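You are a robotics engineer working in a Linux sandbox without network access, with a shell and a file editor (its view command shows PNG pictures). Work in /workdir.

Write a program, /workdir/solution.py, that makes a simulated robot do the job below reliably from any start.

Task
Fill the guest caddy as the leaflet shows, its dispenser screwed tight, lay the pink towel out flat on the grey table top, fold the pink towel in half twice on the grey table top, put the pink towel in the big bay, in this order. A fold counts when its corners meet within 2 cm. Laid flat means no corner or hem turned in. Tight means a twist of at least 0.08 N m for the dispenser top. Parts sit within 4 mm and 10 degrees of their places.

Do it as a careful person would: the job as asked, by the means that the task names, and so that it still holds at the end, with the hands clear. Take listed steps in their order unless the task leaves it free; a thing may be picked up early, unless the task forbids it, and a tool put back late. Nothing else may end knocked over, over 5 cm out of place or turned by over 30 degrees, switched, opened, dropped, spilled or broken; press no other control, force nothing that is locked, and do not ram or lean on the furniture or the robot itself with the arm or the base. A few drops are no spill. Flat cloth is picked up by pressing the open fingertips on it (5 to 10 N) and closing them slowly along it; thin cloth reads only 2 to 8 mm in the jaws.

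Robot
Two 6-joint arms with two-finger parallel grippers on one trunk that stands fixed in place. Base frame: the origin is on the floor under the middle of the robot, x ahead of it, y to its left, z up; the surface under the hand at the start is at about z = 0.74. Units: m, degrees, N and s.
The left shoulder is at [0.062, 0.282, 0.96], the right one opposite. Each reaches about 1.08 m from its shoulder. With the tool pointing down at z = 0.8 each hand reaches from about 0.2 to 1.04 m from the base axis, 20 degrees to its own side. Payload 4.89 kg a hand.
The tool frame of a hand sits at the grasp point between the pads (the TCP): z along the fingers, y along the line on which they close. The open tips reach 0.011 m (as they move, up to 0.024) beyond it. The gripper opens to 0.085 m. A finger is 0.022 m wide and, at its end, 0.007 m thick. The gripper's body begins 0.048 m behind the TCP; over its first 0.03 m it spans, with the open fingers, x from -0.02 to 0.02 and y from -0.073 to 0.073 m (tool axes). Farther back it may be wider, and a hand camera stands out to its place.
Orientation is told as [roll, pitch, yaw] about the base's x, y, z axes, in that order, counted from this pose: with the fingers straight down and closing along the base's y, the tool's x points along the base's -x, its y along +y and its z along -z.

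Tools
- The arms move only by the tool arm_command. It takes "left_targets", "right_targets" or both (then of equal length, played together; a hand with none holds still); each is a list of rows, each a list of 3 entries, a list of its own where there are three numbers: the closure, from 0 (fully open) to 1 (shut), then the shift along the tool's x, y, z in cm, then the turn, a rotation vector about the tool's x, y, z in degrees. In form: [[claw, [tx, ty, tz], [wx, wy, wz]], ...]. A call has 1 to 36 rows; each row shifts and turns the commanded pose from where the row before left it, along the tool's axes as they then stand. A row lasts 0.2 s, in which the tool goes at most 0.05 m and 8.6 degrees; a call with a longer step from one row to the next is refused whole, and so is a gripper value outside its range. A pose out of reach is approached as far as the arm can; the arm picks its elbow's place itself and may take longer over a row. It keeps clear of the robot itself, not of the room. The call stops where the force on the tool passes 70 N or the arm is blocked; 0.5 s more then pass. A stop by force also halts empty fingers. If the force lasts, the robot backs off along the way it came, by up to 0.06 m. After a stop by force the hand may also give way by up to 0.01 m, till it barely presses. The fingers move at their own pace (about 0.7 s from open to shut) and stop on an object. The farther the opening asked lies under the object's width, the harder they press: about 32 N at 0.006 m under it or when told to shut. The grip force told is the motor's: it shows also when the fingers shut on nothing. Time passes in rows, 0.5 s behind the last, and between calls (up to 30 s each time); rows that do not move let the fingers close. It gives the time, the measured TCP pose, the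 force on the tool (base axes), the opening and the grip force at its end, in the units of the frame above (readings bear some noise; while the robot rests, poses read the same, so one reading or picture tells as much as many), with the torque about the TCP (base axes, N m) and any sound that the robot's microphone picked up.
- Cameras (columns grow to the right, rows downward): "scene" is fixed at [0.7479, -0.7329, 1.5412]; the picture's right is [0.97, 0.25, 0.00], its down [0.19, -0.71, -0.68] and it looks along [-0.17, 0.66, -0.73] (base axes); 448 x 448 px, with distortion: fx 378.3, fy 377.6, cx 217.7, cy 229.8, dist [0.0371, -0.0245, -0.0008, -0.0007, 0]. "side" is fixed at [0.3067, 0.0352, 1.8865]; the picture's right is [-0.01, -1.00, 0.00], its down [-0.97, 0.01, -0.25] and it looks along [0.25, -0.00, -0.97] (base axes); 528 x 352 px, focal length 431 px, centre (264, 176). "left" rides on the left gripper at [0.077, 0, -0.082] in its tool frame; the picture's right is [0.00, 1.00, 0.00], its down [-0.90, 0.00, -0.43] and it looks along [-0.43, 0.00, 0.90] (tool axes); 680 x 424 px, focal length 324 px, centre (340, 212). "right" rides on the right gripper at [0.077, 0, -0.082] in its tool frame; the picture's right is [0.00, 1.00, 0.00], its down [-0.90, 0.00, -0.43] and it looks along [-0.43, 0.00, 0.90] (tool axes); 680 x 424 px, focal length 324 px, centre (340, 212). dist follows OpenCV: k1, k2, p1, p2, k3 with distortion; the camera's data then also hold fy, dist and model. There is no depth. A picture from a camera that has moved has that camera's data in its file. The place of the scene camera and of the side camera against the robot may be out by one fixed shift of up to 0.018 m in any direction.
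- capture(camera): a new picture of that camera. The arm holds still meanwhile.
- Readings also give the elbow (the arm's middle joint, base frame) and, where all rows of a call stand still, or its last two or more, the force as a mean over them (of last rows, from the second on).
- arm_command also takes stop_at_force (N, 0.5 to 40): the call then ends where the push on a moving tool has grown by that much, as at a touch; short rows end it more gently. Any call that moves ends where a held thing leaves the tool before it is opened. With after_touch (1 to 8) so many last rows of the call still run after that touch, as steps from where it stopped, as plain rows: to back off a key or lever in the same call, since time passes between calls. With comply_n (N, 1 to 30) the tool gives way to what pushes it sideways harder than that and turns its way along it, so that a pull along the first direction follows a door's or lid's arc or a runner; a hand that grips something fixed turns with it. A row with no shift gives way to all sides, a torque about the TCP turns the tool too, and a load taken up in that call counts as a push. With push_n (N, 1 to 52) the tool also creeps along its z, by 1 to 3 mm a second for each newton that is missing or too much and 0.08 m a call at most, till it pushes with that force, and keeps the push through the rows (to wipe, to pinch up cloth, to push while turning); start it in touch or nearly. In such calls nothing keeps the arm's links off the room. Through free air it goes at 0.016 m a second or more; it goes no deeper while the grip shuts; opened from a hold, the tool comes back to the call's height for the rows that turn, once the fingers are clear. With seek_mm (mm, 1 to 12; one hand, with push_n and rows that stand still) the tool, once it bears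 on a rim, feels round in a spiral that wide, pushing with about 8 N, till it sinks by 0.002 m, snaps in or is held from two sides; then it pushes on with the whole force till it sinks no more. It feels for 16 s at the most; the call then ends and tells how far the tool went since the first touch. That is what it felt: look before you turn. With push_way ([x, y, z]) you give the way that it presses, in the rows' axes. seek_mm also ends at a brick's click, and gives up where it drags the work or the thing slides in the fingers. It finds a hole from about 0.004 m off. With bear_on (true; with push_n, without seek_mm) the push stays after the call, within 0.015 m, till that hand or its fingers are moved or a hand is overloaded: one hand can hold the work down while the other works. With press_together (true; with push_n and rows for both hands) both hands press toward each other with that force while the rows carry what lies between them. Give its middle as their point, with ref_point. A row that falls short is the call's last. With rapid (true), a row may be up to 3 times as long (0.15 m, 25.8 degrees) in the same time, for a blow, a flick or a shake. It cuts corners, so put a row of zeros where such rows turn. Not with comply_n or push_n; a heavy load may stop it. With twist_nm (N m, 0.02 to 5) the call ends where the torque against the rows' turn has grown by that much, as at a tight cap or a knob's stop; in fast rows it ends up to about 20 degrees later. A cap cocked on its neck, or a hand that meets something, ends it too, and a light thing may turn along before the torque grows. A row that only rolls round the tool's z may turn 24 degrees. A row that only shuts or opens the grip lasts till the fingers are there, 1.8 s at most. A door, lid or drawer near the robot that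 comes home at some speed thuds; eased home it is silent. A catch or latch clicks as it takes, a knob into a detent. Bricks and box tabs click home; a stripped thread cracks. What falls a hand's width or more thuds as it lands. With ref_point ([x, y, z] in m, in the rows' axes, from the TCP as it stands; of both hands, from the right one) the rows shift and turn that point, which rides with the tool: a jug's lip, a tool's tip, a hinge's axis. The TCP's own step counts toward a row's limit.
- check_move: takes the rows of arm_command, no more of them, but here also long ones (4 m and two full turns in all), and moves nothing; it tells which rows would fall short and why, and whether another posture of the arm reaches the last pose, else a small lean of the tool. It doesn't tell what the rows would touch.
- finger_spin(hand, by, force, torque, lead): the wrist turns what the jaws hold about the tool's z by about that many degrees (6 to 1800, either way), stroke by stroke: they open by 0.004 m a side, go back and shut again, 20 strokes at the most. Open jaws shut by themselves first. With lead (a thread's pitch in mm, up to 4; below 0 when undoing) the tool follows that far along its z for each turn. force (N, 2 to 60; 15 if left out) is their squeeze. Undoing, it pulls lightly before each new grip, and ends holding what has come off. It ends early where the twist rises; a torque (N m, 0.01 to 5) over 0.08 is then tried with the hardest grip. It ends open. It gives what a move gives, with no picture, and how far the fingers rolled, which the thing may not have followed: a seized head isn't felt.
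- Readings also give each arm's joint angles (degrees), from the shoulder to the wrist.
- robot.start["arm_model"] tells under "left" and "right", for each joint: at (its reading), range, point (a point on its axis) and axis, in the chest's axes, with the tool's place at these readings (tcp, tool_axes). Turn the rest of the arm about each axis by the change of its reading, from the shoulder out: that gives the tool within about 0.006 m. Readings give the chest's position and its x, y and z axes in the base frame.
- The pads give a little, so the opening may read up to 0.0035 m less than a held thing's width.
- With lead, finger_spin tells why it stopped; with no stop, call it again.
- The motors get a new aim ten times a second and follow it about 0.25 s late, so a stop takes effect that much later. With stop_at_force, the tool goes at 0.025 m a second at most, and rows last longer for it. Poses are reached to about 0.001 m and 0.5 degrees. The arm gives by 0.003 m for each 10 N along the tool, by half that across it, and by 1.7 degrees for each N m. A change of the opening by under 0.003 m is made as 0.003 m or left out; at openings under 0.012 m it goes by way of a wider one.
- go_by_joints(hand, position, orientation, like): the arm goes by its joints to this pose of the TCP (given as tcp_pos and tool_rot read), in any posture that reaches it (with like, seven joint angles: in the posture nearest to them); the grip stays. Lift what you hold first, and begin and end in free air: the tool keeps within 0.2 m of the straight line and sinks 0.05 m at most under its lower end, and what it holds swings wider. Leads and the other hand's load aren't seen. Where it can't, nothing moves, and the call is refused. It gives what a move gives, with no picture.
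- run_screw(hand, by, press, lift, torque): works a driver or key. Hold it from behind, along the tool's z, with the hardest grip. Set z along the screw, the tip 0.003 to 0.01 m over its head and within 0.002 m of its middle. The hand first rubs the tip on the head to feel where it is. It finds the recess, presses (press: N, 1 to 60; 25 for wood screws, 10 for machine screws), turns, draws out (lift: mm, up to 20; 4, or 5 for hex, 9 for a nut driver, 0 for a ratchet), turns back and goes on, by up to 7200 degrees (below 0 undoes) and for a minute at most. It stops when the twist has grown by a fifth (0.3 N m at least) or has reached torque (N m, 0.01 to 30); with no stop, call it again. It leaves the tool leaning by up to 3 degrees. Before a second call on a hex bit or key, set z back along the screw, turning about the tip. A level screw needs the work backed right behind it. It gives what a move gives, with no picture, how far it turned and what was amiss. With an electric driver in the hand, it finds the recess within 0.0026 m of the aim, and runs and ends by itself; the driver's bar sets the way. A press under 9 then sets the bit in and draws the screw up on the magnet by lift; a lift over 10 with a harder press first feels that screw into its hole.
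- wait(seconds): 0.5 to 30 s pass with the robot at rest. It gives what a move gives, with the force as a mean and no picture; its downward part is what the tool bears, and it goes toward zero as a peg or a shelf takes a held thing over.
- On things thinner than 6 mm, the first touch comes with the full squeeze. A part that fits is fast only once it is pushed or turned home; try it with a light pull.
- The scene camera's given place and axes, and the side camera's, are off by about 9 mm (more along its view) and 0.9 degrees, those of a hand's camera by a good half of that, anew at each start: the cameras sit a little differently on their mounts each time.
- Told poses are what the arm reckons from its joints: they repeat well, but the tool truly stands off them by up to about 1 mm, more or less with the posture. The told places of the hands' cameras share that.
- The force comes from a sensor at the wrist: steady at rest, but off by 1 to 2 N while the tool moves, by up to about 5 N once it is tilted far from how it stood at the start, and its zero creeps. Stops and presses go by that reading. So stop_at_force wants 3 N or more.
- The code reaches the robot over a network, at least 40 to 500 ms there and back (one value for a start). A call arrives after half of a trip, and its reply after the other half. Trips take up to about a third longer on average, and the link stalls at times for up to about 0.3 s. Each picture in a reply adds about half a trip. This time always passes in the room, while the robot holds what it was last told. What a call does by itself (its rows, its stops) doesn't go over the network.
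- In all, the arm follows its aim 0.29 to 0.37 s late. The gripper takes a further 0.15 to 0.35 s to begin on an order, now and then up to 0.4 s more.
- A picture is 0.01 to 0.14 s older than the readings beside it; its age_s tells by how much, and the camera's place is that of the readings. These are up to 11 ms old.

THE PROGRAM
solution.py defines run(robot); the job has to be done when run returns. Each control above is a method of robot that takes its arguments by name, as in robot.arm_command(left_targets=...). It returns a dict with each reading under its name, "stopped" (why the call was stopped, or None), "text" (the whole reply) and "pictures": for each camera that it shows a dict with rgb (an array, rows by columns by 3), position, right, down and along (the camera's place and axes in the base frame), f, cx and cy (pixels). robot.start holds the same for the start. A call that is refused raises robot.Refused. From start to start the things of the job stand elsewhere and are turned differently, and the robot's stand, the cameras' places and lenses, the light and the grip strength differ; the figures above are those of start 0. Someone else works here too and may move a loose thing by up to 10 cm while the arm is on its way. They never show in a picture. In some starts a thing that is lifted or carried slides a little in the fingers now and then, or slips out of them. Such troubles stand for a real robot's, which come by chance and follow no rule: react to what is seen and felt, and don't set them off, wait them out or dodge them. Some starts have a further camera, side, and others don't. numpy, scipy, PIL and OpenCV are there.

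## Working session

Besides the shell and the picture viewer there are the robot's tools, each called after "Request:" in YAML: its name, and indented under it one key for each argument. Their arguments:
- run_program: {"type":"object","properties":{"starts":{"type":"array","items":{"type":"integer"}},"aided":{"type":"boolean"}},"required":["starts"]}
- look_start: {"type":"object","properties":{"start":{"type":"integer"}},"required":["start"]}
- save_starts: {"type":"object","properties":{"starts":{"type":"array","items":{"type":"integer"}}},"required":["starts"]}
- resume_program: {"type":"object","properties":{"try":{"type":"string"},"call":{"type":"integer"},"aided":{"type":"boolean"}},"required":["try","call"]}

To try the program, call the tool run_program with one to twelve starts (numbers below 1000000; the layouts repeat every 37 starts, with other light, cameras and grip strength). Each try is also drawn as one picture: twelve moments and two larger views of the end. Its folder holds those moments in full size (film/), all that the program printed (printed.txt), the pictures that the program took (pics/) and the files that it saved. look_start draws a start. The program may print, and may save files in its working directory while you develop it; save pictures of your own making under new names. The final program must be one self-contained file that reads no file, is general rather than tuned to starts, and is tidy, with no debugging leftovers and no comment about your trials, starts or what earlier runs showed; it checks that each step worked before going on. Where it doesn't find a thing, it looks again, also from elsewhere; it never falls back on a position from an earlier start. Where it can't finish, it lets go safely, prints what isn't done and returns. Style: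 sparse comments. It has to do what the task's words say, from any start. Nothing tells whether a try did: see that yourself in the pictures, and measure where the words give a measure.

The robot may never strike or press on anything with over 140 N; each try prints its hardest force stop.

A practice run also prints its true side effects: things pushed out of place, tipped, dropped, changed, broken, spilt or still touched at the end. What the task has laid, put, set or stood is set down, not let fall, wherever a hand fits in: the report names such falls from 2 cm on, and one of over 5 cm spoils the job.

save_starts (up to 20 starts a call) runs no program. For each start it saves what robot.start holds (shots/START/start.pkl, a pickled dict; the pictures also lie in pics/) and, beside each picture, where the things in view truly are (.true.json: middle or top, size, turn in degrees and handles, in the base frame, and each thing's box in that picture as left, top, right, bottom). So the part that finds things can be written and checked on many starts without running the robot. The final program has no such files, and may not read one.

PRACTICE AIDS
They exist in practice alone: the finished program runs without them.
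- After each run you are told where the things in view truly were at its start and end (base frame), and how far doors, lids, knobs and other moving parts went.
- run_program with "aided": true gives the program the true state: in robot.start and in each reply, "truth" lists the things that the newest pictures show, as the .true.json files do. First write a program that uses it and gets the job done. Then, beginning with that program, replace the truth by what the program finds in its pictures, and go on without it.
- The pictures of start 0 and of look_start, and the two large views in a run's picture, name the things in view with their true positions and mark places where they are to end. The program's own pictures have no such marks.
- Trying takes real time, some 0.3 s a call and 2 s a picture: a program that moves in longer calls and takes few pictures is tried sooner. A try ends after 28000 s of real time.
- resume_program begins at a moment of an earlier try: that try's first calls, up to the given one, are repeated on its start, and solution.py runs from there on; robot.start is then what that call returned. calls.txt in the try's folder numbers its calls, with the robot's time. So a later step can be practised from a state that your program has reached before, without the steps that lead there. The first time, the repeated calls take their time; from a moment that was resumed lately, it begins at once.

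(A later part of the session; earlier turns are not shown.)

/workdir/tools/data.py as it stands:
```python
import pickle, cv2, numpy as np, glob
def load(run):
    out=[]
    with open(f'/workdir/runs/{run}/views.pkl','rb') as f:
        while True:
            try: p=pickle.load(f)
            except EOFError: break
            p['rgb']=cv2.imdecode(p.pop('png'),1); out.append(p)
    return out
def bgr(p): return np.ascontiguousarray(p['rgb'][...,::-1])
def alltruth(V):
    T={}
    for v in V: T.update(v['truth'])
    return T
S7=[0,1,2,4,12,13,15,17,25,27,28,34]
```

```bash
cd /workdir; cat src/d_search.py src/e_room.py
```

```text
MIDDLE = {'bottle': 0.045, 'pump': 0.012, 'jar': 0.03, 'lid': 0.012, 'holder': 0.011, 'soap': 0.015}


def lattice(low, high, step):
    xs, ys = (np.arange(a, b + 1e-9, step) for a, b in zip(low, high))
    return np.dstack(np.meshgrid(xs, ys, indexing='ij'))


def colour_map(views, colour, cells, z):
    """The mean share of a colour that the views show at these places on the level z."""
    points = np.dstack([cells, np.full(cells.shape[:2], z)])
    total, weight = 0, 0.3
    for v in views:
        uv = v.project(points)
        w = sample(v.clear, uv) * ((v.eye[2] - z) / np.linalg.norm(points - v.eye, axis=2)) ** 4
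        total, weight = total + w * sample(v.colour(colour), uv), weight + w
    return np.float32(total / weight)


def peaks(heat, cells, apart, least, most):
    heat, found = heat.copy(), []
    while len(found) < most and heat.max() > least:
        found.append(cells[np.unravel_index(heat.argmax(), heat.shape)])
        heat[np.linalg.norm(cells - found[-1], axis=2) < apart] = 0
    return found


def best_views(views, p, n):
    """The views that show the place p and its surroundings best."""
    around = p + np.vstack([ring(0.04, n=8), ring(0.015, 0.03, n=4)])
    rated = [(v.sees(around).mean() ** 2 * unit(v.eye - p)[2] / norm(v.eye - p), k) for k, v in enumerate(views)]
    return [views[k] for rate, k in sorted(rated, reverse=True)[:n] if rate > 0.3]


def slide(shape, pose, views, shifts):
    """How well the model's edges and colour fit the pictures at each of these shifts."""
    total, count = np.zeros(len(shifts)), 30
    middle = pose(shape.middle)
    for v in views:
        _, uv, normals, kinds = shape.edges(v, pose)
        moves = v.project(middle + shifts) - v.project(middle)
        width, height = v.size
        base = np.rint(moves) @ [1, width]

        def look(image, places, layer=0):
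            index = (np.rint(places) @ [1, width] + layer * width * height)[None] + base[:, None]
            return image.take(index.astype(int), mode='clip').sum(axis=1)

        facing = np.rint(np.arctan2(normals[:, 1], normals[:, 0]) * 8 / np.pi) % 8
        uv_out, out = uv[kinds == 2], 3 * normals[kinds == 2]
        colour = v.colour(shape.colour)
        total += look(v.ridges(), uv, facing) + 0.5 * (look(colour, uv_out - out) - look(colour, uv_out + out))
        count += len(uv)
    return total / count


def guesses(name, spot, views, span=0.027):
    """Likely poses of a part near a spot, with their scores."""
    shape, found = SHAPES[name], []
    shifts = lattice((-span, -span), (span, span), 0.003).reshape(-1, 2) @ np.eye(2, 3)
    for turn, period in RESTS[name]:
        best = (0, None)
        for yaw in range(0, period, 10):
            R = rz(yaw) @ rot(turn)
            z = TABLE + 0.004 - (shape.points @ R[2]).min()
            pose = Pose(at(spot - R[:2, 2] * MIDDLE[name], z), R)
            scores = slide(shape, pose, views, shifts)
            if scores.max() > best[0]:
                best = (scores.max(), Pose(pose.p + shifts[scores.argmax()], R))
        if best[1]:
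            found.append(best)
    return found


def find_slab(views, shape, low, high):
    """The rough pose of the caddy or the board, from its colour."""
    cells = lattice(low, high, 0.005)
    share = colour_map(views, shape.colour, cells, TABLE + 0.7 * shape.high[2])
    best = (0.3, None)
    for yaw in range(-24, 25, 3):
        beyond = (np.abs(lattice((-0.22, -0.22), (0.22, 0.22), 0.005) @ rz(yaw)[:2, :2]) - shape.high[:2]).max(axis=2)
        inside, outside = (beyond < 0) & (beyond > -0.05), (beyond > 0) & (beyond < 0.025)
        heat = cv2.filter2D(share, -1, inside / inside.sum() - outside / outside.sum(), borderType=cv2.BORDER_CONSTANT)
        if heat.max() > best[0]:
            best = (heat.max(), Pose(at(cells[np.unravel_index(heat.argmax(), heat.shape)], TABLE), rz(yaw)))
    return best[1]


def find_leaflet(views, low, high):
    """The middle of the leaflet's foot, from the bright margin along its foot and sides."""
    feet = lattice(low, high, 0.006).reshape(-1, 2) @ np.eye(2, 3) + TABLE * UP
    slope = vec(0.5, 0, 0.866)
    edge = [(vec(0, y, 0), slope * 0.005, vec(-0.006, 0, 0)) for y in np.linspace(-0.19, 0.19, 12)]
    edge += [(slope * d + (0, s * 0.21, 0), vec(0, -s * 0.005, 0), vec(0, s * 0.007, 0))
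             for s in (-1, 1) for d in (0.02, 0.05, 0.08, 0.11)]
    pairs = np.array([(p + inward, p + outward) for p, inward, outward in edge])
    best = (0.25, None)
    for yaw in np.arange(-21, 22, 3):
        total, count = 0, 8
        for v in views:
            uv = v.project(feet[:, None, None] + pairs @ rz(yaw).T)
            light, seen = sample(v.light, uv), sample(v.clear, uv).min(axis=2)
            pale = sample(v.saturation, uv[:, :, 0]) < 0.15
            total = total + (seen * pale * ramp(light[..., 0] - light[..., 1], 0.02, 0.15)).sum(axis=1)
            count = count + 0.5 * seen.sum(axis=1) + 3
        scores = total / count
        if scores.max() > best[0]:
            best = (scores.max(), Pose(feet[scores.argmax()] - 0.005 * heading(yaw), rz(yaw)))
    return best[1]


def polish(name, pose, views, others=()):
    """Fit a part freely; the pump, which leans in many ways, from several first poses."""
    shape, starts = SHAPES[name], [pose]
    if name == 'pump' and pose.tilt > 60:
        across = unit(np.cross(UP, pose.R[:, 2]))
        starts += [Pose(pose.p, rot(across * a) @ pose.R @ rz(b)) for a, b in ((-14, 0), (16, 0), (0, 20), (0, -20))]
    fits = [fit(shape, q, views, (7, 5, 4, 3, 2), (0.008, 0.008, 0.005, 8, 8, 10), others) for q in starts]
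    return max(((support(shape, q, views, others), q) for q in fits), key=lambda f: f[0])


def fit_resting(name, pose, views, level, others=()):
    """Fit a part on the assumption that it rests on a level surface."""
    shape = SHAPES[name]
    for reaches in ((8, 6, 4), (3, 2)):
        if name == 'pump':
            R = rot(unit(np.cross(UP, pose.R[:, 2])) * (102.7 - pose.tilt)) @ pose.R
            low = (shape.pieces[0] @ R[2]).min()
            axes, loose = np.c_[unit(at(R[:, 2], 0)), unit(np.cross(UP, R[:, 2])), UP], (0.005, 0.005, 0.0005, 2, 0.7, 6)
            R = max((R @ rz(a) for a in range(-24, 25, 8)), key=lambda Q: support(shape, Pose(pose.p, Q), views[-1:]))
        else:
            k = np.abs(pose.R[2]).argmax()
            axis = pose.R[:, k] * np.sign(pose.R[2, k])
            R = rot(unit(np.cross(axis, UP)) * angle(axis, UP)) @ pose.R
            low = (shape.points @ R[2]).min()
            axes, loose = np.eye(3), (0.005, 0.005, 0.0005, 0.3, 0.3, 6)
        p = pose(0, 0, MIDDLE[name]) - R[:, 2] * MIDDLE[name]
        pose = fit(shape, Pose(at(p, level - low), R), views, reaches, loose, others, axes)
    return support(shape, pose, views, others), pose


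def gripper_cloud(gap):
    """Points on the outside of a gripper with its camera and wrist, in tool axes."""
    tip, y = tip_reach(gap), gap / 2
    heights = vec(0, 6, 13, 21, 29, 37, 44, 51, 60) / 1000
    outer = y + np.interp(heights, [0, 0.018, 0.037, 0.048], [0.0075, 0.011, 0.02, 0.033])
    points = [(x * (1 + 6 * h), s * b, tip - h) for h, o in zip(heights, outer) for b in (y, (y + o) / 2, o)
              for x in (-0.011, 0, 0.011) for s in (-1, 1)]
    points += [(x, b, -0.048) for x in (-0.02, 0, 0.02) for b in np.linspace(-y - 0.03, y + 0.03, 9)]
    points += [(x, b, z) for x in (-0.02, 0.02) for b in (-0.07, 0.07) for z in (-0.062, -0.08)]
    points += [(x, b, z) for x in (0.055, 0.08, 0.105) for b in (-0.025, 0, 0.025) for z in (-0.068, -0.105)]
    return np.vstack([points] + [ring(r, z, n=14) for r, z in ((0.04, -0.078), (0.045, -0.12), (0.05, -0.17), (0.06, -0.24))])


class Room:
    """What is known to stand on the table."""

    def __init__(self):
        self.caddy = self.board = self.leaflet = None
        self.parts = {}
        self.cells = lattice((0.1, -1.0), (1.1, 0.6), 0.005)
        self.cloth = np.zeros(self.cells.shape[:2], np.float32)

    def map_cloth(self, views):
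        self.cloth[:] = 0
        for colour, top in (('pink', 0.04), ('blue', 0.11)):
            mask = np.uint8(colour_map(views, colour, self.cells, TABLE + 0.012) > 0.45)
            inside = cv2.distanceTransform(mask, cv2.DIST_L2, 3) * 0.005
            self.cloth = np.maximum(self.cloth, np.minimum(top, inside * (0.4 + 8 * top)))

    def solids(self, skip=None):
        fixed = [(WALLS, self.caddy), (BOARD, self.board), (POST, self.board), (EASEL, self.leaflet)]
        return [s for s in fixed if s[1]] + [(SHAPES[n], p) for n, p in self.parts.items() if n != skip]

    def near(self, name, p):
        """The things close to p that may hide the part there."""
        return [(s, q) for s, q in self.solids(name) if s not in (EASEL, BOARD) and s.distance(q.inverse()(p[None])) < 0.029]

    def clearance(self, points, skip=None):
        """The least distance of the points from anything; cloth counts as soft."""
        heap = sample(self.cloth, ((points[:, :2] - self.cells[0, 0]) / 0.005)[:, ::-1])
        soft = np.where(heap > 0.003, 0.006 + 0.25 * (points[:, 2] - TABLE - heap), 1)
        soft = np.maximum(soft, points[:, 2] - TABLE - heap)
        return min([points[:, 2].min() - TABLE, soft.min()]
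                   + [shape.distance(pose.inverse()(points)) for shape, pose in self.solids(skip)])

    def goal(self, name):
        """Where a part belongs."""
        if name in WELL_X:
            return self.caddy @ Pose([WELL_X[name], WELL_Y, FLOOR])
        under, height = SEATS[name]
        return Pose(at(self.parts[under].p, TABLE + FLOOR + height), rz(self.parts[under].yaw) if name == 'soap' else np.eye(3))

    def in_bay(self, name):
        p = self.caddy.inverse()(self.parts[name](0, 0, MIDDLE[name]))
        return abs(p[0]) < 0.125 and abs(p[1] - BAY_Y) < 0.09


SEATS = {'pump': ('bottle', 0.085), 'lid': ('jar', 0.0526), 'soap': ('holder', 0.003)}
SAME_AFTER = {'bottle': 90, 'pump': 45, 'jar': 30, 'lid': 30, 'holder': 180, 'soap': 180}
# Where the jaws may close: middle, bearings of the closing line, width, how far the tips may pass the middle, cost.
ROUND, SQUARE, ACROSS, ALONG = range(0, 360, 15), range(0, 360, 90), (90, 270), (0, 180)
GRIPS = {
    'bottle': [((0, 0, 0.058), SQUARE, 0.05, (0.016, 0.006), 0), ((0, 0, 0.042), SQUARE, 0.05, (0.014,), 0.1),
               ((0, 0, 0.0865), ROUND, 0.0238, (0.004,), 2)],
    'pump': [((0, 0, 0.0083), ROUND, 0.0318, (0.009, 0.005), 0), ((0, 0, 0.037), ROUND, 0.0192, (0.005,), 2.5)],
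    'jar': [((0, 0, 0.04), ROUND, 0.054, (0.012, 0), 0)],
    'lid': [((0, 0, 0.021), ROUND, 0.0146, (0.0045,), 0)],
    'holder': [((x, 0, 0.016), ACROSS, 0.0556, (0.009, 0.0035), 40 * abs(x)) for x in (0, -0.012, 0.012, -0.024, 0.024)]
              + [((0, y, 0.016), ACROSS, 0.003, (0.007,), 3) for y in (-0.0263, 0.0263)],
    'soap': [((x, 0, 0.02), ACROSS, 0.0428, (0.011, 0.004, -0.002), 40 * abs(x)) for x in (0, -0.01, 0.01, -0.02, 0.02)]
            + [((0, 0, 0.02), ALONG, 0.0706, (0.011,), 2)],
}


class Grasp:
    """A hold on a part (the tool in the part's axes), and where the part is to go in it."""

    def __init__(self, hold, width, cost):
        self.hold, self.width, self.cost = hold, width, cost
        self.opening = self.goal = None


def grasps(hand, name, pose):
    back = pose.inverse()
    for middle, bearings, width, depths, cost in GRIPS[name]:
        for y in (pose.R @ heading(b) for b in bearings):
            if abs(y[2]) > 0.55:
                continue
            for lean in (0, -12, 12, -25, 25, -38, 38, -48, 48):
                z = rot(y * lean) @ unit(y * y[2] - UP)
                R = np.c_[np.cross(y, z), y, z]
                turned = abs(wrap(yaw_of(R) - hand.swing(pose.p) / 2))
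                for k, depth in enumerate(depths):
                    hold = back @ Pose(pose(middle) + z * (depth - tip_reach(width)), R)
                    yield Grasp(hold, width, cost + 0.5 * k + 0.025 * angle(z, -UP) + 2 * abs(y[2]) + (turned / 130) ** 2)


def tightness(clearance, enough):
    return 3 * max(0, 1 - clearance / enough) ** 2 + 20 * (clearance < 0.0005)


def plan_grasp(room, hand, other, name, goals, avoid=()):
    """The best hold that takes the part from where it is to one of the goals (pose, cost)."""
    pose, shape = room.parts[name], SHAPES[name]
    best, least = None, 30
    for g in sorted(grasps(hand, name, pose), key=lambda g: g.cost):
        if g.cost + min(extra for _, extra in goals) >= least:
            break
        start = pose @ g.hold
        options = []
        for goal, extra in goals:
            end = goal @ g.hold
            lean = angle(end.R[:, 2], -UP)
            if lean < 60:
                options.append((extra + 0.015 * lean + abs(wrap(yaw_of(end.R) - yaw_of(start.R))) / 300
                                + (wrap(yaw_of(end.R) - hand.swing(end.p) / 2) / 130) ** 2, goal))
        options.sort(key=lambda o: o[0])
        cost = g.cost + sum(3 for a in avoid if angle(a.hold.R[:, 1], g.hold.R[:, 1]) % 160 < 20)
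        if not options or cost + options[0][0] >= least:
            continue
        fits = []
        for spare in (0.016, 0.009):
            opening = min(max(g.width + spare, 0.02), 0.085)
            cloud = gripper_cloud(opening)
            own = shape.distance(g.hold(cloud))
            around = min(room.clearance(start(cloud), name), room.clearance(start(gripper_cloud(g.width)), name))
            fits.append((tightness(around, 0.007) + tightness(own, 0.003) + 60 * (0.016 - spare), opening))
        extra, g.opening = min(fits)
        cost += extra
        if cost + options[0][0] >= least or not (hand.reaches(start) and hand.reaches(start + 0.1 * UP)):
            continue
        for extra, goal in options:
            end = goal @ g.hold
            if cost + extra >= least:
                break
            extra += tightness(min(room.clearance(end(gripper_cloud(g.width + w)), name) for w in (0, 0.008)), 0.003)
            apart = norm((end(0, 0, -0.24) - other)[:2]) > 0.24
            if cost + extra < least and apart and hand.reaches(end) and hand.reaches(end + 0.08 * UP):
                best, least, g.goal = g, cost + extra, goal
    if best:
        best.cost = least
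    return best
```

```bash
cd /workdir; cat src/f_job.py
```

```text
ORDER = ('bottle', 'pump', 'jar', 'lid', 'holder', 'soap')
SURE = {'bottle': 0.42, 'pump': 0.4, 'jar': 0.55, 'lid': 0.42, 'holder': 0.5, 'soap': 0.55}
FLAT = (1e-5, 1e-3, 1e-3)


def aimed(target, R, distance):
    """The tool pose with these axes whose camera looks at the target."""
    return Pose(target - R @ CAMERA(0, 0, distance), R)


class Job:
    """Looking and moving, for all the steps."""

    def __init__(self, robot):
        self.robot, self.body, self.room = robot, Body(robot), Room()
        self.left, self.right = self.body.left, self.body.right

    def look(self, hand):
        reply = self.robot.capture(camera=hand.side)
        keep(self, hand, reply)  #D
        return View(reply['pictures'][hand.side], hand.mount, hand.pose, hand.gap)

    def other(self, hand):
        return self.left if hand is self.right else self.right

    def rest(self, hand):
        """Where a hand waits while the other one works."""
        y = self.room.caddy.p[1] + (0.22 if hand is self.left else -0.62)
        return Pose([max(self.room.caddy.p[0] - 0.03, 0.45), y, 1.02], tool())

    def route(self, hand, goal, claw=None):
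        """Way points up, across and down to a pose, as low as is safe."""
        cloud, skip = gripper_cloud(max(hand.gap, 0.0852 * (1 - (hand.claw if claw is None else claw)))), None
        if hand.held:
            skip, grip = hand.held
            cloud = np.vstack([cloud, grip(SHAPES[skip].points[::2])])
        yaws = [wrap(yaw_of(q.R) - hand.swing(q.p)) + hand.swing(q.p) for q in (hand, goal)]
        ends = [rz(-y) @ q.R for y, q in zip(yaws, (hand, goal))]
        spin = rotvec(ends[1] @ ends[0].T)
        steps = [Pose(hand.p + t * (goal.p - hand.p), rz(yaws[0] + t * (yaws[1] - yaws[0])) @ rot(t * spin) @ ends[0])
                 for t in np.linspace(0, 1, 13)]
        far = norm((goal.p - hand.p)[:2]) > 0.12
        for level in np.arange(min(hand.p[2], goal.p[2]), 1.2, 0.015):
            way = [Pose(at(q.p, max(q.p[2], level)), q.R) for q in steps]
            if all(self.room.clearance(q(cloud), skip) > 0.014 and (not far or q(cloud)[:, 2].min() > TABLE + 0.07) for q in way[1:-1]):
                break
        return [(q.p, q.R, claw) for q in (way[0], way[4], way[8], way[12], goal)]

    def move(self, goals):
        """Take one or both hands to poses; an idle hand that is not at its rest goes there."""
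        for hand in (self.left, self.right):
            if hand not in goals and norm(hand.p - self.rest(hand).p) > 0.02 and not hand.held:
                goals[hand] = (self.rest(hand), 0.0)
        stop = self.body.play({hand: self.route(hand, *goal) for hand, goal in goals.items()})
        if stop:
            raise Failed(f'the arm stopped on its way ({stop})')

    def view(self, hand, target, distance=0.24, yaw=0.0):
        for pitch, more in ((10, 0), (22, 0), (-8, 0), (25, 0.08), (38, 0.08), (-22, 0.05)):
            pose = aimed(target, tool(yaw, pitch), distance + more)
            if hand.reaches(pose) and self.room.clearance(pose(gripper_cloud(0.085))) > 0.02:
                self.move({hand: (pose, 0.0)})
                return self.look(hand)
        return None

    def survey(self):
        """Find the caddy, the board and the leaflet, and fit each camera's mount on the first two."""
        room, hands = self.room, (self.left, self.right)
        views = {h: [] for h in hands}
        for x in (0.5, 0.62, 0.42):
            self.body.play({h: [(at(h.p, 1.1),), (vec(x, y, 1.14), tool(0, 18), 0.0)] for h, y in zip(hands, (0.25, -0.35))})
            for h in hands:
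                views[h].append(self.look(h))
            room.caddy = find_slab(views[self.left], CADDY, (0.15, -0.1), (0.9, 0.6))
            room.board = find_slab(views[self.right], BOARD, (0.15, -0.8), (0.9, -0.05))
            if room.caddy and room.board:
                break
        else:
            raise Failed('the caddy or the board is not to be seen')
        for yaw, ahead in ((65, 0.03), (0, 0.12), (-65, 0.03)):
            R = tool(yaw, 14)
            self.body.play({h: [(q.p, q.R)] for h, q in ((self.left, aimed(room.caddy(ahead, 0, 0) + heading(yaw) * 0.02, R, 0.42)),
                                                         (self.right, aimed(room.board(ahead, 0, 0), R, 0.42)))})
            for h in hands:
                views[h].append(self.look(h))
        room.caddy, room.board = (fit(shape, pose, views[h], (20, 12, 6, 4, 3, 2, 2), (0.01, 0.01) + FLAT + (3,), mount=h.mount)
                                  for h, shape, pose in zip(hands, (CADDY, BOARD), (room.caddy, room.board)))
        for h in hands:
            h.mount['known'] = True
            for v in views[h]:
                v.update()
        middle = (room.caddy.p + room.board.p)[:2] / 2
        room.leaflet = find_leaflet([views[h][k] for h in hands for k in (0, -2)], middle + (0.15, -0.1), middle + (0.35, 0.17))
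        room.map_cloth(views[self.right] + views[self.left][:1])
        log('survey', room.caddy.p, room.caddy.yaw, support(CADDY, room.caddy, views[self.left]), room.board.p, support(BOARD, room.board, views[self.right]), room.leaflet and room.leaflet.p, [(h.mount['fix'].p * 1000).round(1).tolist() for h in hands])  #D
        for name in ('lid', 'soap', 'jar', 'holder', 'bottle', 'pump'):
            self.search(name, views[self.right], room.board.p, 0.34)

    def search(self, name, views, around, radius):
        """Find a part anywhere within the radius; returns whether it was found."""
        room, shape = self.room, SHAPES[name]
        cells = lattice(around[:2] - radius, around[:2] + radius, 0.004)
        heat = cv2.GaussianBlur(colour_map(views, shape.colour, cells, TABLE + (0.05 if name == 'jar' else 0.025)), (0, 0), 2.5 if name == 'pump' else 4)
        places = np.dstack([cells, np.zeros_like(heat)])
        heat[places[..., 0] < min(room.caddy.p[0], room.board.p[0]) - 0.21] = 0
        if room.leaflet:
            behind = room.leaflet.inverse()(places)
            heat[(behind[..., 0] > -0.01) & (np.abs(behind[..., 1]) < 0.22)] = 0
        taken = [(n, p(0, 0, MIDDLE[n])) for n, p in room.parts.items() if n != name]
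        for _, p in taken:
            heat[np.linalg.norm(cells - p[:2], axis=2) < 0.028] = 0
        found = []
        for spot in peaks(heat, cells, 0.045, 0.08, 4 if name == 'soap' else 7):
            near = best_views(views, at(spot, TABLE + 0.02), 3)
            found += [(score, pose, near) for score, pose in guesses(name, spot, near)]
        best = (SURE[name], None)
        for _, pose, near in sorted(found, key=lambda f: -f[0])[:5]:
            pose = fit(shape, pose, near, (7, 5, 3, 2), (0.01, 0.01, 0.005, 8, 8, 10))
            score = support(shape, pose, near)
            if score > best[0] and all(norm((pose(0, 0, MIDDLE[name]) - p)[:2]) > 0.025 for _, p in taken):
                best = (score, pose)
        if best[1]:
            room.parts[name] = best[1]
        log('search', name, best[0], best[1] and err(name, best[1]))  #D
        return best[1] is not None

    def refit(self, name, views, loose=(0.005, 0.005, 0.003, 4, 4, 6)):
        """Check a part's known pose against new pictures; returns whether they bear it out."""
        shape, old = SHAPES[name], self.room.parts[name]
        others = self.room.near(name, old(0, 0, MIDDLE[name]))
        pose = fit(shape, old, views, (8, 5, 3, 2), loose, others)
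        score = min(support(shape, pose, [v], others) for v in views[-1:])
        log('refit', name, len(views), score, err(name, pose))  #D
        if score < 0.75 * SURE[name]:
            return False
        self.room.parts[name] = pose
        return True

    def track_caddy(self, view):
        room = self.room
        others = [(SHAPES[n], p) for n, p in room.parts.items() if norm(p.p - room.caddy.p) < 0.25]
        pose = fit(CADDY, room.caddy, [view], (6, 4, 2), (0.003, 0.003) + FLAT + (1,), others)
        log('caddy', (pose.p - room.caddy.p)[:2] * 1000, pose.yaw, support(CADDY, pose, [view], others), err('caddy', pose))  #D
        room.caddy = pose


class Filling(Job):
    def fill(self):
        self.survey()
        for name in ORDER:
            self.install(name)

    def install(self, name):
        self.tried = []
        for _ in range(8):
            try:
                if self.advance(name):
                    return
            except Failed as trouble:
                print(f'{name}: {trouble}')
                log('FAILED', name, trouble)  #D
                self.back_off()
        raise Failed(f'the {name} could not be fitted')

    def back_off(self):
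        for hand in (self.left, self.right):
            if hand.held:
                raise Failed('still holding')
            if hand.p[2] < 0.9:
                self.body.go(hand, (hand.p - 0.06 * hand.R[:, 2],), (at(hand.p - 0.06 * hand.R[:, 2], 0.93),))

    def advance(self, name):
        """Bring a part one carry nearer to its place; returns whether it is there."""
        room = self.room
        hand, views = self.sight(name)
        pose = room.parts[name]
        stage = room.caddy(0, BAY_Y - 0.015, FLOOR)
        upright = [rz(room.caddy.yaw + a) for a in range(0, 360, SAME_AFTER[name])]
        goals = []
        if hand is self.left and (name == 'pump' or pose.tilt < 30):
            home = room.goal(name)
            goals += [(Pose(home.p, home.R @ rz(a)), 0) for a in range(0, 360, SAME_AFTER[name])]
        elif name != 'pump':
            goals += [(Pose(stage, R), 0) for R in upright]
        if pose.tilt > 30 and (hand is self.right or not room.in_bay(name)):
            for spin in (0, 180) if name == 'pump' else range(0, 360, 90):
                R = rz(room.caddy.yaw) @ rot([-103 if name == 'pump' else -90, 0, 0]) @ rz(spin)
                p = room.caddy(-0.03, BAY_Y, FLOOR) - R[:, 2] * (0 if name == 'pump' else MIDDLE[name])
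                goals.append((Pose(at(p, stage[2] - (SHAPES[name].points @ R[2]).min()), R), 3))
        grasp = self.take(hand, name, goals, views)
        final = hand is self.left and norm(grasp.goal.p - room.goal(name).p) < 0.02
        self.put(hand, name, grasp, final)
        if final and name == 'pump':
            self.screw()
        return final and self.confirm(name)

    def hand_for(self, name):
        p = self.room.parts[name].p
        return self.left if p[1] > self.room.caddy.p[1] - 0.14 else self.right

    def sight(self, name):
        """Look at a part from close by; returns the hand that is to take it, and its pictures."""
        room = self.room
        if name in room.parts:
            hand, spot = self.hand_for(name), room.parts[name](0, 0, MIDDLE[name])
            views = [self.view(hand, spot)]
            if views[0] and self.refit(name, views):
                return hand, views
            views = [v for v in views + [self.view(hand, spot, 0.36, a) for a in (40, -40)] if v]
            if self.search(name, views, spot, 0.2) and hand is self.hand_for(name):
                return hand, best_views(views, room.parts[name].p, 2)
        raise Failed('it is not to be seen')

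    def take(self, hand, name, goals, views):
        room, shape = self.room, SHAPES[name]
        for _ in range(3):
            before = room.parts[name]
            grasp = plan_grasp(room, hand, self.rest(self.other(hand)).p, name, goals, self.tried)
            if not grasp:
                raise Failed('no way to take it')
            start = before @ grasp.hold
            log('plan', name, hand.side, grasp.cost, 'w', grasp.width, grasp.opening, 'yaw', round(yaw_of(start.R)), 'lean', round(angle(start.R[:, 2], -UP)), 'goal tilt', round(grasp.goal.tilt))  #D
            back = tip_reach(grasp.opening) - start.inverse()(before(shape.points))[:, 2].min() + 0.025
            self.move({hand: (start + -min(back, 0.09) * start.R[:, 2], claw_for(grasp.opening))})
            views = views[-1:] + [self.look(hand)]
            if not self.refit(name, views):
                raise Failed('it is no longer there')
            if norm((room.parts[name] @ grasp.hold).p - start.p) < 0.006:
                break
        start = room.parts[name] @ grasp.hold
        z = start.R[:, 2]
        above = start.p - z * ((start.p - hand.p) @ z - 0.005)
        stop = self.body.go(hand, (above, start.R), (start.p,), step=0.005, stop_at_force=6)
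        show(self.body, 'down', hand, start.p)  #D
        if stop and (start.p - hand.p) @ z > 0.005:
            self.tried.append(grasp)
            raise Failed('the fingers met something on the way down')
        self.body.go(hand, (None, None, 1.0))
        show(self.body, 'shut', hand)  #D
        if not -0.005 < hand.gap - grasp.width < 0.005:
            self.tried.append(grasp)
            self.body.go(hand, (None, None, claw_for(grasp.opening)))
            raise Failed('the grip missed')
        grip = hand.pose.inverse() @ room.parts[name]
        hand.held = (name, grip + (0, (grasp.hold.inverse().p - grip.p)[1], 0))
        return grasp

    def feel_grip(self, hand, width):
        if hand.gap < width - 0.008:
            name, grip = hand.held
            self.room.parts[name], hand.held = hand.pose @ grip, None
            raise Failed('it slipped from the fingers')

    def put(self, hand, name, grasp, final):
        room, shape = self.room, SHAPES[name]
        goal = grasp.goal
        depth = {'pump': 0.068, 'lid': 0.008, 'soap': 0.02}.get(name, 0.01) if final else 0.003
        self.body.go(hand, (hand.p + 0.025 * UP,), step=0.02)
        show(self.body, 'lifted', hand)  #D
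        self.feel_grip(hand, grasp.width)
        try:
            self.move({hand: (goal @ hand.held[1].inverse() + (depth + 0.025) * UP,)})
        finally:
            self.feel_grip(hand, grasp.width)
        view = self.look(hand)
        carried = fit(shape, hand.pose @ hand.held[1], [view], (10, 6, 4, 2), (0.003, 0.0005, 0.002, 0.7, 4, 0.7), axes=hand.R)
        log('in hand', name, support(shape, carried, [view]), (hand.pose.inverse()(carried(0, 0, MIDDLE[name])) - hand.held[1](0, 0, MIDDLE[name])) * 1000, rotvec(hand.R.T @ carried.R @ hand.held[1].R.T).round(1), err(name, carried))  #D
        room.parts[name] = carried
        hand.held = (name, hand.pose.inverse() @ carried)
        if final:
            was = room.goal(name)
            self.track_caddy(view)
            if name in SEATS:
                self.refit(SEATS[name][0], [view], (0.002, 0.002, 0.0003, 0.3, 0.3, 2))
            goal = room.goal(name) @ was.inverse() @ goal
        end = goal @ hand.held[1].inverse()
        self.body.go(hand, (end.p + (depth + 0.006) * UP, end.R), step=0.02)
        sink = 0.008 if name == 'pump' and final else 0.002
        way = [(end.p + h * UP, end.R) for h in np.r_[np.arange(depth + 0.002, 0.008, -0.004), np.arange(0.006, -sink - 0.001, -0.002)]]
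        self.body.go(hand, *way, stop_at_force=4)
        show(self.body, 'put ' + name, hand, end.p)  #D
        room.parts[name] = hand.pose @ hand.held[1]
        if hand.p[2] - end.p[2] > 0.005 and final:
            self.body.go(hand, (None,), push_n=8, seek_mm=5)
            show(self.body, 'seek', hand, end.p); log(self.body.reply['text'][:300])  #D
        room.parts[name], hand.held = hand.pose @ hand.held[1], None
        self.body.go(hand, (None, None, claw_for(max(grasp.width + 0.01, 0.02))))
        self.body.go(hand, (hand.p - 0.05 * hand.R[:, 2],), step=0.025)

    def screw(self):
        hand, room = self.left, self.room
        for k in range(3):
            pose = room.parts['pump']
            view = self.view(hand, pose(0, 0, 0.01), 0.2)
            self.refit('pump', [view], (0.002, 0.002, 0.003, 3, 3, 10))
            pose = room.parts['pump']
            yaw = min((wrap(pose.yaw + a) for a in (0, 180)), key=lambda y: -y if y < 150 else 999)
            p = at(room.parts['bottle'].p, pose.p[2] + 0.002 + tip_reach(0.032))
            self.move({hand: (Pose(p + 0.05 * UP, tool(yaw)), claw_for(0.05))})
            self.body.go(hand, (p, tool(yaw)), step=0.005, stop_at_force=6)
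            self.body.go(hand, (None, None, 1.0))
            show(self.body, 'regrip', hand, p)  #D
            for j in range(int((yaw + 170) // 60)):
                reply = self.body.call('arm_command', left_targets=[[1.0, [0, 0, 0], [0, 0, 10]]] * 6, push_n=4, twist_nm=0.15)
                show(self.body, 'twist', hand); log('   ', hand.torque, hand.q, reply['text'][:200] if j == 0 or reply['stopped'] else '')  #D
                if reply['stopped']:
                    break
            turned = yaw_of(hand.R) - yaw
            room.parts['pump'] = Pose(pose.p, rz(turned) @ pose.R)
            self.body.go(hand, (None, None, claw_for(0.05)))
            self.body.go(hand, (hand.p + 0.06 * UP,))
            if reply['stopped']:
                break

    def confirm(self, name):
        view = self.view(self.left, self.room.parts[name](0, 0, MIDDLE[name]), 0.22)
        self.track_caddy(view)
        self.refit(name, [view], (0.003, 0.003, 0.002, 3, 3, 4))
        pose, goal = self.room.parts[name], self.room.goal(name)
        log('confirm', name, (pose.p - goal.p) * 1000, pose.tilt, pose.yaw, TRUTH.get(NAMES[name]))  #D
        return True


def run(robot):
    job = Filling(robot)
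    probe(job)  #D
    job.fill()
```

```bash
cd /workdir; ls old old/src_1; cat old/src_1/e1.py; cat tools/dev.py tools/tr.py
```

```text
old:
src_1

old/src_1:
a_base.py
b_arm.py
base0.py
c_view.py
d_models.py
d_search.py
e1.py
e2.py
x_arm0.py
x_dbg.py

TZ=0.74
def pinch(B,h,tip,inward,gap=0.042,depth=0.02):
    g=tip+inward*depth
    yaw=wrap(bearing(inward)+90,180)
    R=tool(yaw); c=claw_for(gap)
    B.go(h,(at(g,max(0.86,h.p[2]-0.1)),R,c),(at(g,TZ+tip_reach(gap)+0.008),))
    B.go(h,*([(None,None,c)]*3+[(None,None,k) for k in np.linspace(c,1,8)[1:]]+[(None,None,1)]*2),push_n=7); show(B,'pinch',h)
def run(robot):
    B=Body(robot); L,R=B.left,B.right
    T=truth_of(robot.start); tx,ty,_=T['grey table top']['top']
    xc,yc=tx-0.2,ty-0.0625
    c=np.array(T['pink towel']['own_corners']); m=vec(*T['pink towel']['centre'])
    k=np.argmax([norm((p-m)[:2])-(p[2]-0.74)*3 for p in c]); print('first',k,c)
    pinch(B,L,at(c[k],TZ),unit(at(m-c[k],0)))
    B.play({L:[(at(L.p,0.9),),(vec(xc,yc-0.1,1.28),tool(0))],R:[(vec(xc,yc-0.4,1.1),),(vec(xc,yc-0.45,1.1),)]},step=0.04); show(B,'up',L)
    B.go(L,(vec(xc,yc-0.1,1.255),),(vec(xc,yc+0.16,1.02),),(vec(xc,yc+0.22,1.02),),step=0.035); show(B,'laid',L)
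    B.go(R,(vec(xc,yc-0.12,1.0),tool(0,15)))
    c=towel(B,'right'); o=(k+2)%4
    pinch(B,R,at(c[o],TZ),unit(at(L.p-c[o],0)))
    B.play({L:[(vec(xc+0.05,yc+0.23,1.06),tool(0))],R:[(vec(xc+0.05,yc-0.2,1.06),tool(0))]},step=0.035); show(B,'diag')
    c=towel(B)
    for w in (0.44,0.46,0.47):
        B.play({L:[(vec(xc+0.05,yc+w/2,1.06),),(None,),(None,)],R:[(vec(xc+0.05,yc-w/2,1.06),),(None,),(None,)]}); show(B,'stretch')
        if abs(L.force[1]-R.force[1])>5: break
    c=towel(B)
    pl,pr=L.p,R.p
    B.play({h:[(vec(xc+0.08,p[1],1.0),),(vec(xc-0.08,p[1],0.84),),(vec(xc-0.12,p[1],0.83),)] for h,p in ((L,pl),(R,pr))},step=0.03); show(B,'laid')
    B.go(R,(vec(xc-0.12,yc-0.17,0.78),),(None,None,0.4),(vec(xc-0.05,yc-0.1,1.0),tool(0,15)))
    c=towel(B,'right')
    a,b=(k+1)%4,(k+3)%4
    n=a if c[a][1]>c[b][1] else b
    # short edge neighbour with the right hand
    B.go(L,(vec(xc-0.13,yc+0.2,0.83),))
    pinch(B,R,at(c[n],TZ),vec(-1,0,0))
    w=0.22
    B.play({L:[(vec(xc+0.05,yc+0.2,0.95),tool(0)),(vec(xc+0.12,yc+w/2,1.22),)],R:[(vec(xc+0.05,yc-0.01,0.95),tool(0)),(vec(xc+0.12,yc-w/2,1.22),)]},step=0.035); show(B,'edge')
    for w in (0.23,0.24,0.25,0.26,0.27):
        B.play({L:[(vec(xc+0.12,yc+w/2,1.22),),(None,),(None,)],R:[(vec(xc+0.12,yc-w/2,1.22),),(None,),(None,)]}); show(B,'stretch')
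        if abs(L.force[1]-R.force[1])>4: break
    c=towel(B)
    pl,pr=L.p,R.p
    B.play({h:[(vec(xc+0.18,p[1],1.19),),(vec(xc-0.17,p[1],0.80),),(vec(xc-0.19,p[1],0.768),)] for h,p in ((L,pl),(R,pr))},step=0.03); show(B,'laid')
    c=towel(B)
    B.play({h:[(None,None,0.5),(at(h.p,0.85),),(vec(xc,yc+h.sign*0.2,1.1),tool(0,15))] for h in (L,R)})
    towel(B,'left'); towel(B,'right')
import sys; sys.path.insert(0,'/workdir/tools')
from data import *; from mont import montage; import time
import glob as _g, os; os.chdir('/workdir')
for _f in sorted(_g.glob('/workdir/src/[a-w]_*.py')): exec(compile(open(_f).read(),_f,'exec'))
def mkviews(V,mounts=None):
    mounts=mounts or {s:{'fix':Pose([0,0,0]),'known':False} for s in('left','right')}
    out=[]
    for p in V:
        if 'tool' not in p: continue
        v=View(p,mounts[p['cam']],Pose(p['tool'][0],p['tool'][1]),p['tool'][2]); v.raw=p; v.tag=p['tag']; v.cam=p['cam']; out.append(v)
    return out,mounts
def draw(v,items,s=2,centre=None,r=90,matches=False):
    im=bgr(v.raw).copy(); im[v.clear==0]=im[v.clear==0]//2+np.uint8([60,0,0])
    im=cv2.resize(im,None,fx=s,fy=s,interpolation=cv2.INTER_CUBIC)
    for sh,po in items:
        P,uv,n,k=sh.edges(v,po)
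        for u,kk in zip(uv,k): cv2.circle(im,tuple(((u+0.5)*s*8-4).astype(int)),8,(0,0,255) if kk==2 else (255,0,0),-1,cv2.LINE_AA,3)
    if centre is not None:
        u=(v.project(centre)+.5)*s; im=cv2.getRectSubPix(im,(2*r*s,2*r*s),(float(u[0]),float(u[1])))
    return im
def fitdims(make,d0,cases,reaches=(3,2,2),free=None):
    """cases: list of (pose, views); make(d)->Shape; estimates dims with poses fixed"""
    d=np.array(d0,float)
    for reach in reaches:
        sh=make(d); Js=[];rs=[];ws=[]
        alts=[make(d+0.0002*e) for e in np.eye(len(d))]
        for po,views in cases:
            for v in views:
                m=match_edges(sh,po,v,reach)
                if not m: continue
                P,uv,n,k=sh.edges(v,po); J=[]
                for a in alts:
                    P2,uv2,n2,k2=a.edges(v,po)
                    if len(P2)==0: J.append(np.zeros(len(P))); continue
                    D=np.linalg.norm(P[:,None]-P2[None],axis=2)+(k[:,None]!=k2[None])*1+(n@n2.T<0.95)*1; j=D.argmin(1)
                    J.append(np.clip(((uv2[j]-uv)*(n+n2[j])/2).sum(1)*(D.min(1)<sh.spacing),-1,1))
                Js.append(np.array(J).T); rs.append(m[4]); ws.append(m[3])
        J=np.vstack(Js); r=np.concatenate(rs); w0=np.concatenate(ws); dx=np.zeros(len(d))
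        for _ in range(6):
            w=w0/(1+((r-J@dx)/(0.4*reach))**2)**2
            dx=np.linalg.solve(J.T@(J*w[:,None])+0.05*np.eye(len(d)),J.T@(w*r))
        d=d+dx*0.0002
    return d
def cal7(s,tags=None):
    MM=pickle.load(open('/workdir/v/mounts7.pkl','rb'))[s]
    M={k:{'fix':Pose(m[0],m[1]),'known':True,'grey':m[2]} for k,m in MM.items()}
    raw=load(f'007_start{s}'); T=alltruth(raw)
    return mkviews([p for p in raw if tags is None or p['tag'] in tags],M)[0],T
NAMES={'bottle':'square dispenser bottle','jar':'round guest jar','lid':'wooden jar lid','holder':'oblong soap holder','soap':'yellow guest soap','pump':'dispenser top','board':'guest set board'}

def views8(run):
    out=[]; M={}
    for p in load(run):
        m={'fix':Pose(p['fix'][0],p['fix'][1]),'known':True}
        if p['fix'][2] is not None: m['grey']=p['fix'][2]
        M[p['cam']]=M.get(p['cam']) or m
        if norm(p['fix'][0])>0 and norm(M[p['cam']]['fix'].p)==0: M[p['cam']]['fix']=m['fix']
        out.append(p)
    return mkviews(out,M)[0]
def room_of(v):
    r=Room(); P={k:Pose(*q) for k,q in v.raw['parts'].items()}
    r.caddy,r.board,r.leaflet=(P.pop(k,None) for k in('caddy','board','leaflet')); r.parts=P; return r
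import json,glob,pickle
def truth(s):
    T={}
    for f in glob.glob(f'/workdir/shots/{s}/pics/*.true.json'):
        for t in json.load(open(f))['things']: T[t['name']]=t
    return T
```

View /workdir/start0/pics/000_scene.png

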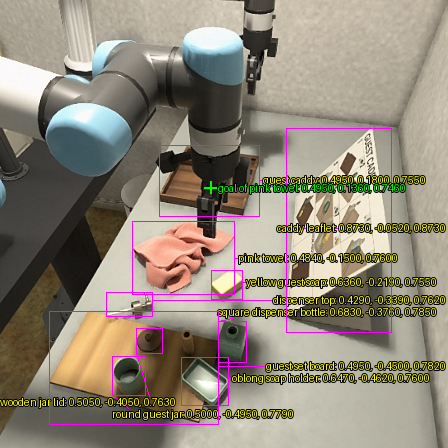

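View /workdir/start0/pics/000_side.png

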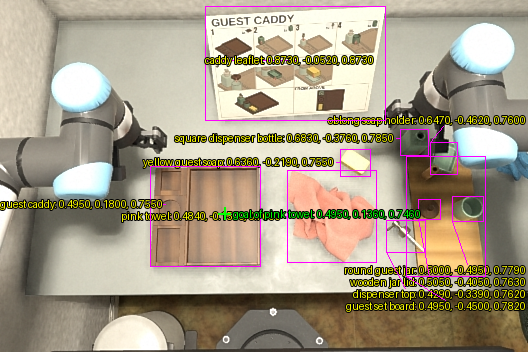

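```bash
cd /workdir; ls runs/006_start16 runs/006_start16/film runs/006_start16/pics; cat runs/006_start16/printed.txt | cut -c1-260 | head -70; cat old/src_1/x_dbg.py; cat tools/data.py tools/mont.py
```

```text
runs/006_start16:
calls.txt
film
film.png
pics
printed.txt
solution.py

runs/006_start16/film:
00_0s.png
01_12s.png
02_17s.png
03_30s.png
04_30s.png
05_35s.png
06_42s.png
07_47s.png
08_56s.png
09_63s.png
10_63s.png
11_68s.png

runs/006_start16/pics:
000_left.json
000_left.png
000_right.json
000_right.png
000_scene.json
000_scene.png
000_side.json
000_side.png
008_right.json
008_right.png
014_scene.json
014_scene.png
018_scene.json
018_scene.png
022_right.json
022_right.png
030_scene.json
030_scene.png
033_scene.json
033_scene.png
035_left.json
035_left.png
036_right.json
036_right.png
first 2 [[ 0.499 -0.278  0.744]
 [ 0.577 -0.151  0.759]
 [ 0.609 -0.058  0.744]
 [ 0.458 -0.243  0.797]]
pinch left t 11.8 [ 0.5931 -0.0709  0.7678] [0.1, -0.2, -53.0] F [-0.43 -0.3   6.84] gap 0.0072  wall 58
up left t 16.9 [ 0.4712 -0.2262  1.2074] [-0.2, 0.1, -9.8] F [-0.2  0.   0. ] gap 0.0027  wall 85
laid left t 18.0 [ 0.4699 -0.2274  1.2084] [-0.3, 0.0, -9.5] F [ 0.5 -0.1  0. ] gap 0.0027  wall 90
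  towel [[0.5, -0.238, 0.747], [0.459, -0.172, 0.792], [0.465, -0.225, 1.182], [0.517, -0.259, 0.95]] 0.12 1.193 sides [0.205 0.09  0.394 0.24 ]
pinch right t 27.2 [ 0.4395 -0.3321  0.9934] [-0.1, 12.6, -0.1] F [ 1.06 -0.74  0.45] gap 0.0  wall 135
diag left t 30.2 [0.4951 0.0671 1.061 ] [0.0, -0.2, -0.2] F [0.7 0.  0.4] gap 0.0027  wall 150
diag right t 30.2 [ 0.495  -0.3628  1.0599] [-0.2, 0.2, -0.1] F [ 1.8 -0.7 -0.4] gap 0.0  wall 150
  towel [[0.491, -0.231, 0.743], [0.443, -0.056, 0.743], [0.49, 0.068, 1.034], [0.552, 0.13, 0.807]] 0.3 1.045 sides [0.372 0.181 0.32  0.243]
stretch left t 31.9 [0.4949 0.0574 1.0593] [0.0, -0.2, -0.2] F [ 0.65 -0.46 -0.27] gap 0.0027  wall 164
stretch right t 31.9 [ 0.495  -0.3823  1.0593] [-0.2, 0.2, -0.1] F [ 0.97 -1.48  0.1 ] gap 0.0  wall 164
stretch left t 33.4 [0.4948 0.0677 1.06  ] [0.0, -0.2, -0.3] F [-0.15 -0.18 -0.09] gap 0.0027  wall 173
stretch right t 33.4 [ 0.4951 -0.3921  1.0604] [-0.2, 0.2, -0.1] F [ 1.14 -0.46  0.67] gap 0.0  wall 173
stretch left t 34.8 [0.4956 0.0728 1.0596] [0.0, -0.2, -0.2] F [ 0.07 -0.75 -0.34] gap 0.0027  wall 183
stretch right t 34.8 [ 0.4952 -0.3981  1.0595] [-0.2, 0.2, -0.1] F [ 1.23 -0.15  0.47] gap 0.0  wall 183
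  towel [[0.491, -0.231, 0.743], [0.443, -0.056, 0.743], [0.49, 0.074, 1.033], [0.576, 0.11, 0.806]] 0.3 1.045 sides [0.357 0.181 0.321 0.245]
laid left t 38.8 [0.3238 0.0724 0.8311] [0.0, -0.2, -0.2] F [-0.1 -0.5  0.6] gap 0.0027  wall 204
laid right t 38.8 [ 0.3253 -0.3975  0.8293] [-0.1, 0.0, -0.1] F [ 2.2 -1.5  0.6] gap 0.0  wall 204
  towel [[0.491, -0.23, 0.743], [0.443, -0.058, 0.743], [0.319, 0.073, 0.805], [0.54, 0.094, 0.799]] 0.45 0.816 sides [0.332 0.179 0.191 0.222]
pinch right t 51.0 [0.5196 0.0933 0.7753] [-0.4, -0.1, -90.0] F [-3.13 -2.95  8.03] gap 0.0049  wall 273
edge left t 55.8 [ 0.5657 -0.0555  1.219 ] [-0.9, 0.3, -0.1] F [ -1.2 -14.3  -0.2] gap 0.0027  wall 294
edge right t 55.8 [ 0.5613 -0.2697  1.2184] [1.4, -0.4, 0.1] F [ 2.  12.6 -0.8] gap 0.0046  wall 294
stretch left t 57.2 [ 0.5649 -0.0514  1.2199] [-1.7, 0.4, -0.2] F [ -0.77 -24.26  -0.76] gap 0.003  wall 299
stretch right t 57.2 [ 0.5652 -0.274   1.2201] [2.2, -0.4, 0.1] F [ 1.92 23.52  0.35] gap 0.0049  wall 299
  towel [[0.651, -0.301, 0.891], [0.568, -0.142, 0.837], [0.56, -0.051, 1.193], [0.54, -0.274, 1.232]] 0.13 1.232 sides [0.36  0.187 0.368 0.227]
laid left t 62.7 [ 0.2773 -0.0426  0.8037] [-2.2, 0.2, -0.3] F [ -1.9 -29.5   2. ] gap 0.0034  wall 321
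laid right t 62.7 [ 0.2871 -0.2879  0.8119] [2.1, -0.5, -0.8] F [ 3.1 28.1 -0.6] gap 0.0106  wall 321
  towel [[0.627, -0.319, 0.752], [0.534, -0.117, 0.743], [0.273, -0.043, 0.777], [0.268, -0.28, 0.825]] 0.69 0.825 sides [0.368 0.223 0.273 0.242]
  towel [[0.628, -0.319, 0.753], [0.532, -0.117, 0.743], [0.236, -0.053, 0.747], [0.229, -0.323, 0.739]] 0.78 0.772 sides [0.399 0.224 0.303 0.27 ]
  towel [[0.628, -0.319, 0.753], [0.532, -0.117, 0.743], [0.236, -0.053, 0.747], [0.229, -0.323, 0.739]] 0.78 0.772 sides [0.399 0.224 0.303 0.27 ]

import time, pickle, os
T0=time.time()
_LOG=open('log.txt','w')
def log(*a):
    print('%4.0f'%(time.time()-T0),*[np.round(x,4) if isinstance(x,(np.ndarray,float)) else x for x in a],file=_LOG,flush=True)
def truth_of(r):
    return {t['name']:t for t in r.get('truth',[])}
def show(B,tag,*hs):
    for h in hs or (B.left,B.right):
        log(tag,h.side,'t',B.reply['time_s'],h.p,B.reply[h.side+'_tool_rot'],'F',h.force,'gap',h.gap,(B.reply['stopped'] or '')[:200])
_N=[0]
def snap(B,cam,tag):
    r=B.robot.capture(camera=cam); p=dict(r['pictures'][cam])
    p['png']=cv2.imencode('.png',p.pop('rgb'))[1]; p['tag']=tag; p['cam']=cam; p['truth']=truth_of(r)
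    if cam in('left','right'):
        h=getattr(B,cam); p['tool']=(h.p,h.R,h.gap)
    with open('views.pkl','ab') as f: pickle.dump(p,f)
    return r
def towel(B,cam='scene',tag='towel'):
    t=truth_of(snap(B,cam,tag)).get('pink towel')
    if t is None: return towel(B,'side')
    c=np.array(t['own_corners']); log('  towel',tag,t['own_corners'],t['lies_open'],t['top_z'],'sides',np.round([norm(c[i]-c[i-1]) for i in range(4)],3)); return c
import pickle, cv2, numpy as np, glob
def load(run):
    out=[]
    with open(f'/workdir/runs/{run}/views.pkl','rb') as f:
        while True:
            try: p=pickle.load(f)
            except EOFError: break
            p['rgb']=cv2.imdecode(p.pop('png'),1); out.append(p)
    return out
def bgr(p): return np.ascontiguousarray(p['rgb'][...,::-1])
def alltruth(V):
    T={}
    for v in V: T.update(v['truth'])
    return T
S7=[0,1,2,4,12,13,15,17,25,27,28,34]
import sys, cv2, numpy as np
def montage(files, cols, out, scale=1.0, labels=None):
    ims=[cv2.imread(f) if isinstance(f,str) else f for f in files]
    ims=[cv2.resize(i,None,fx=scale,fy=scale,interpolation=cv2.INTER_AREA if scale<1 else cv2.INTER_CUBIC) for i in ims]
    h=max(i.shape[0] for i in ims); w=max(i.shape[1] for i in ims)
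    rows=(len(ims)+cols-1)//cols
    M=np.zeros((rows*h,cols*w,3),np.uint8)
    for k,i in enumerate(ims):
        r,c=divmod(k,cols); M[r*h:r*h+i.shape[0],c*w:c*w+i.shape[1]]=i
        if labels: cv2.putText(M,str(labels[k]),(c*w+3,r*h+16),0,0.55,(0,0,255),2)
    cv2.imwrite(out,M)
if __name__=='__main__':
    out,cols,scale=sys.argv[1],int(sys.argv[2]),float(sys.argv[3])
    fs=sys.argv[4:]
    montage(fs,cols,out,scale,[f.replace('/pics','').replace('.png','')[-18:] for f in fs])
```

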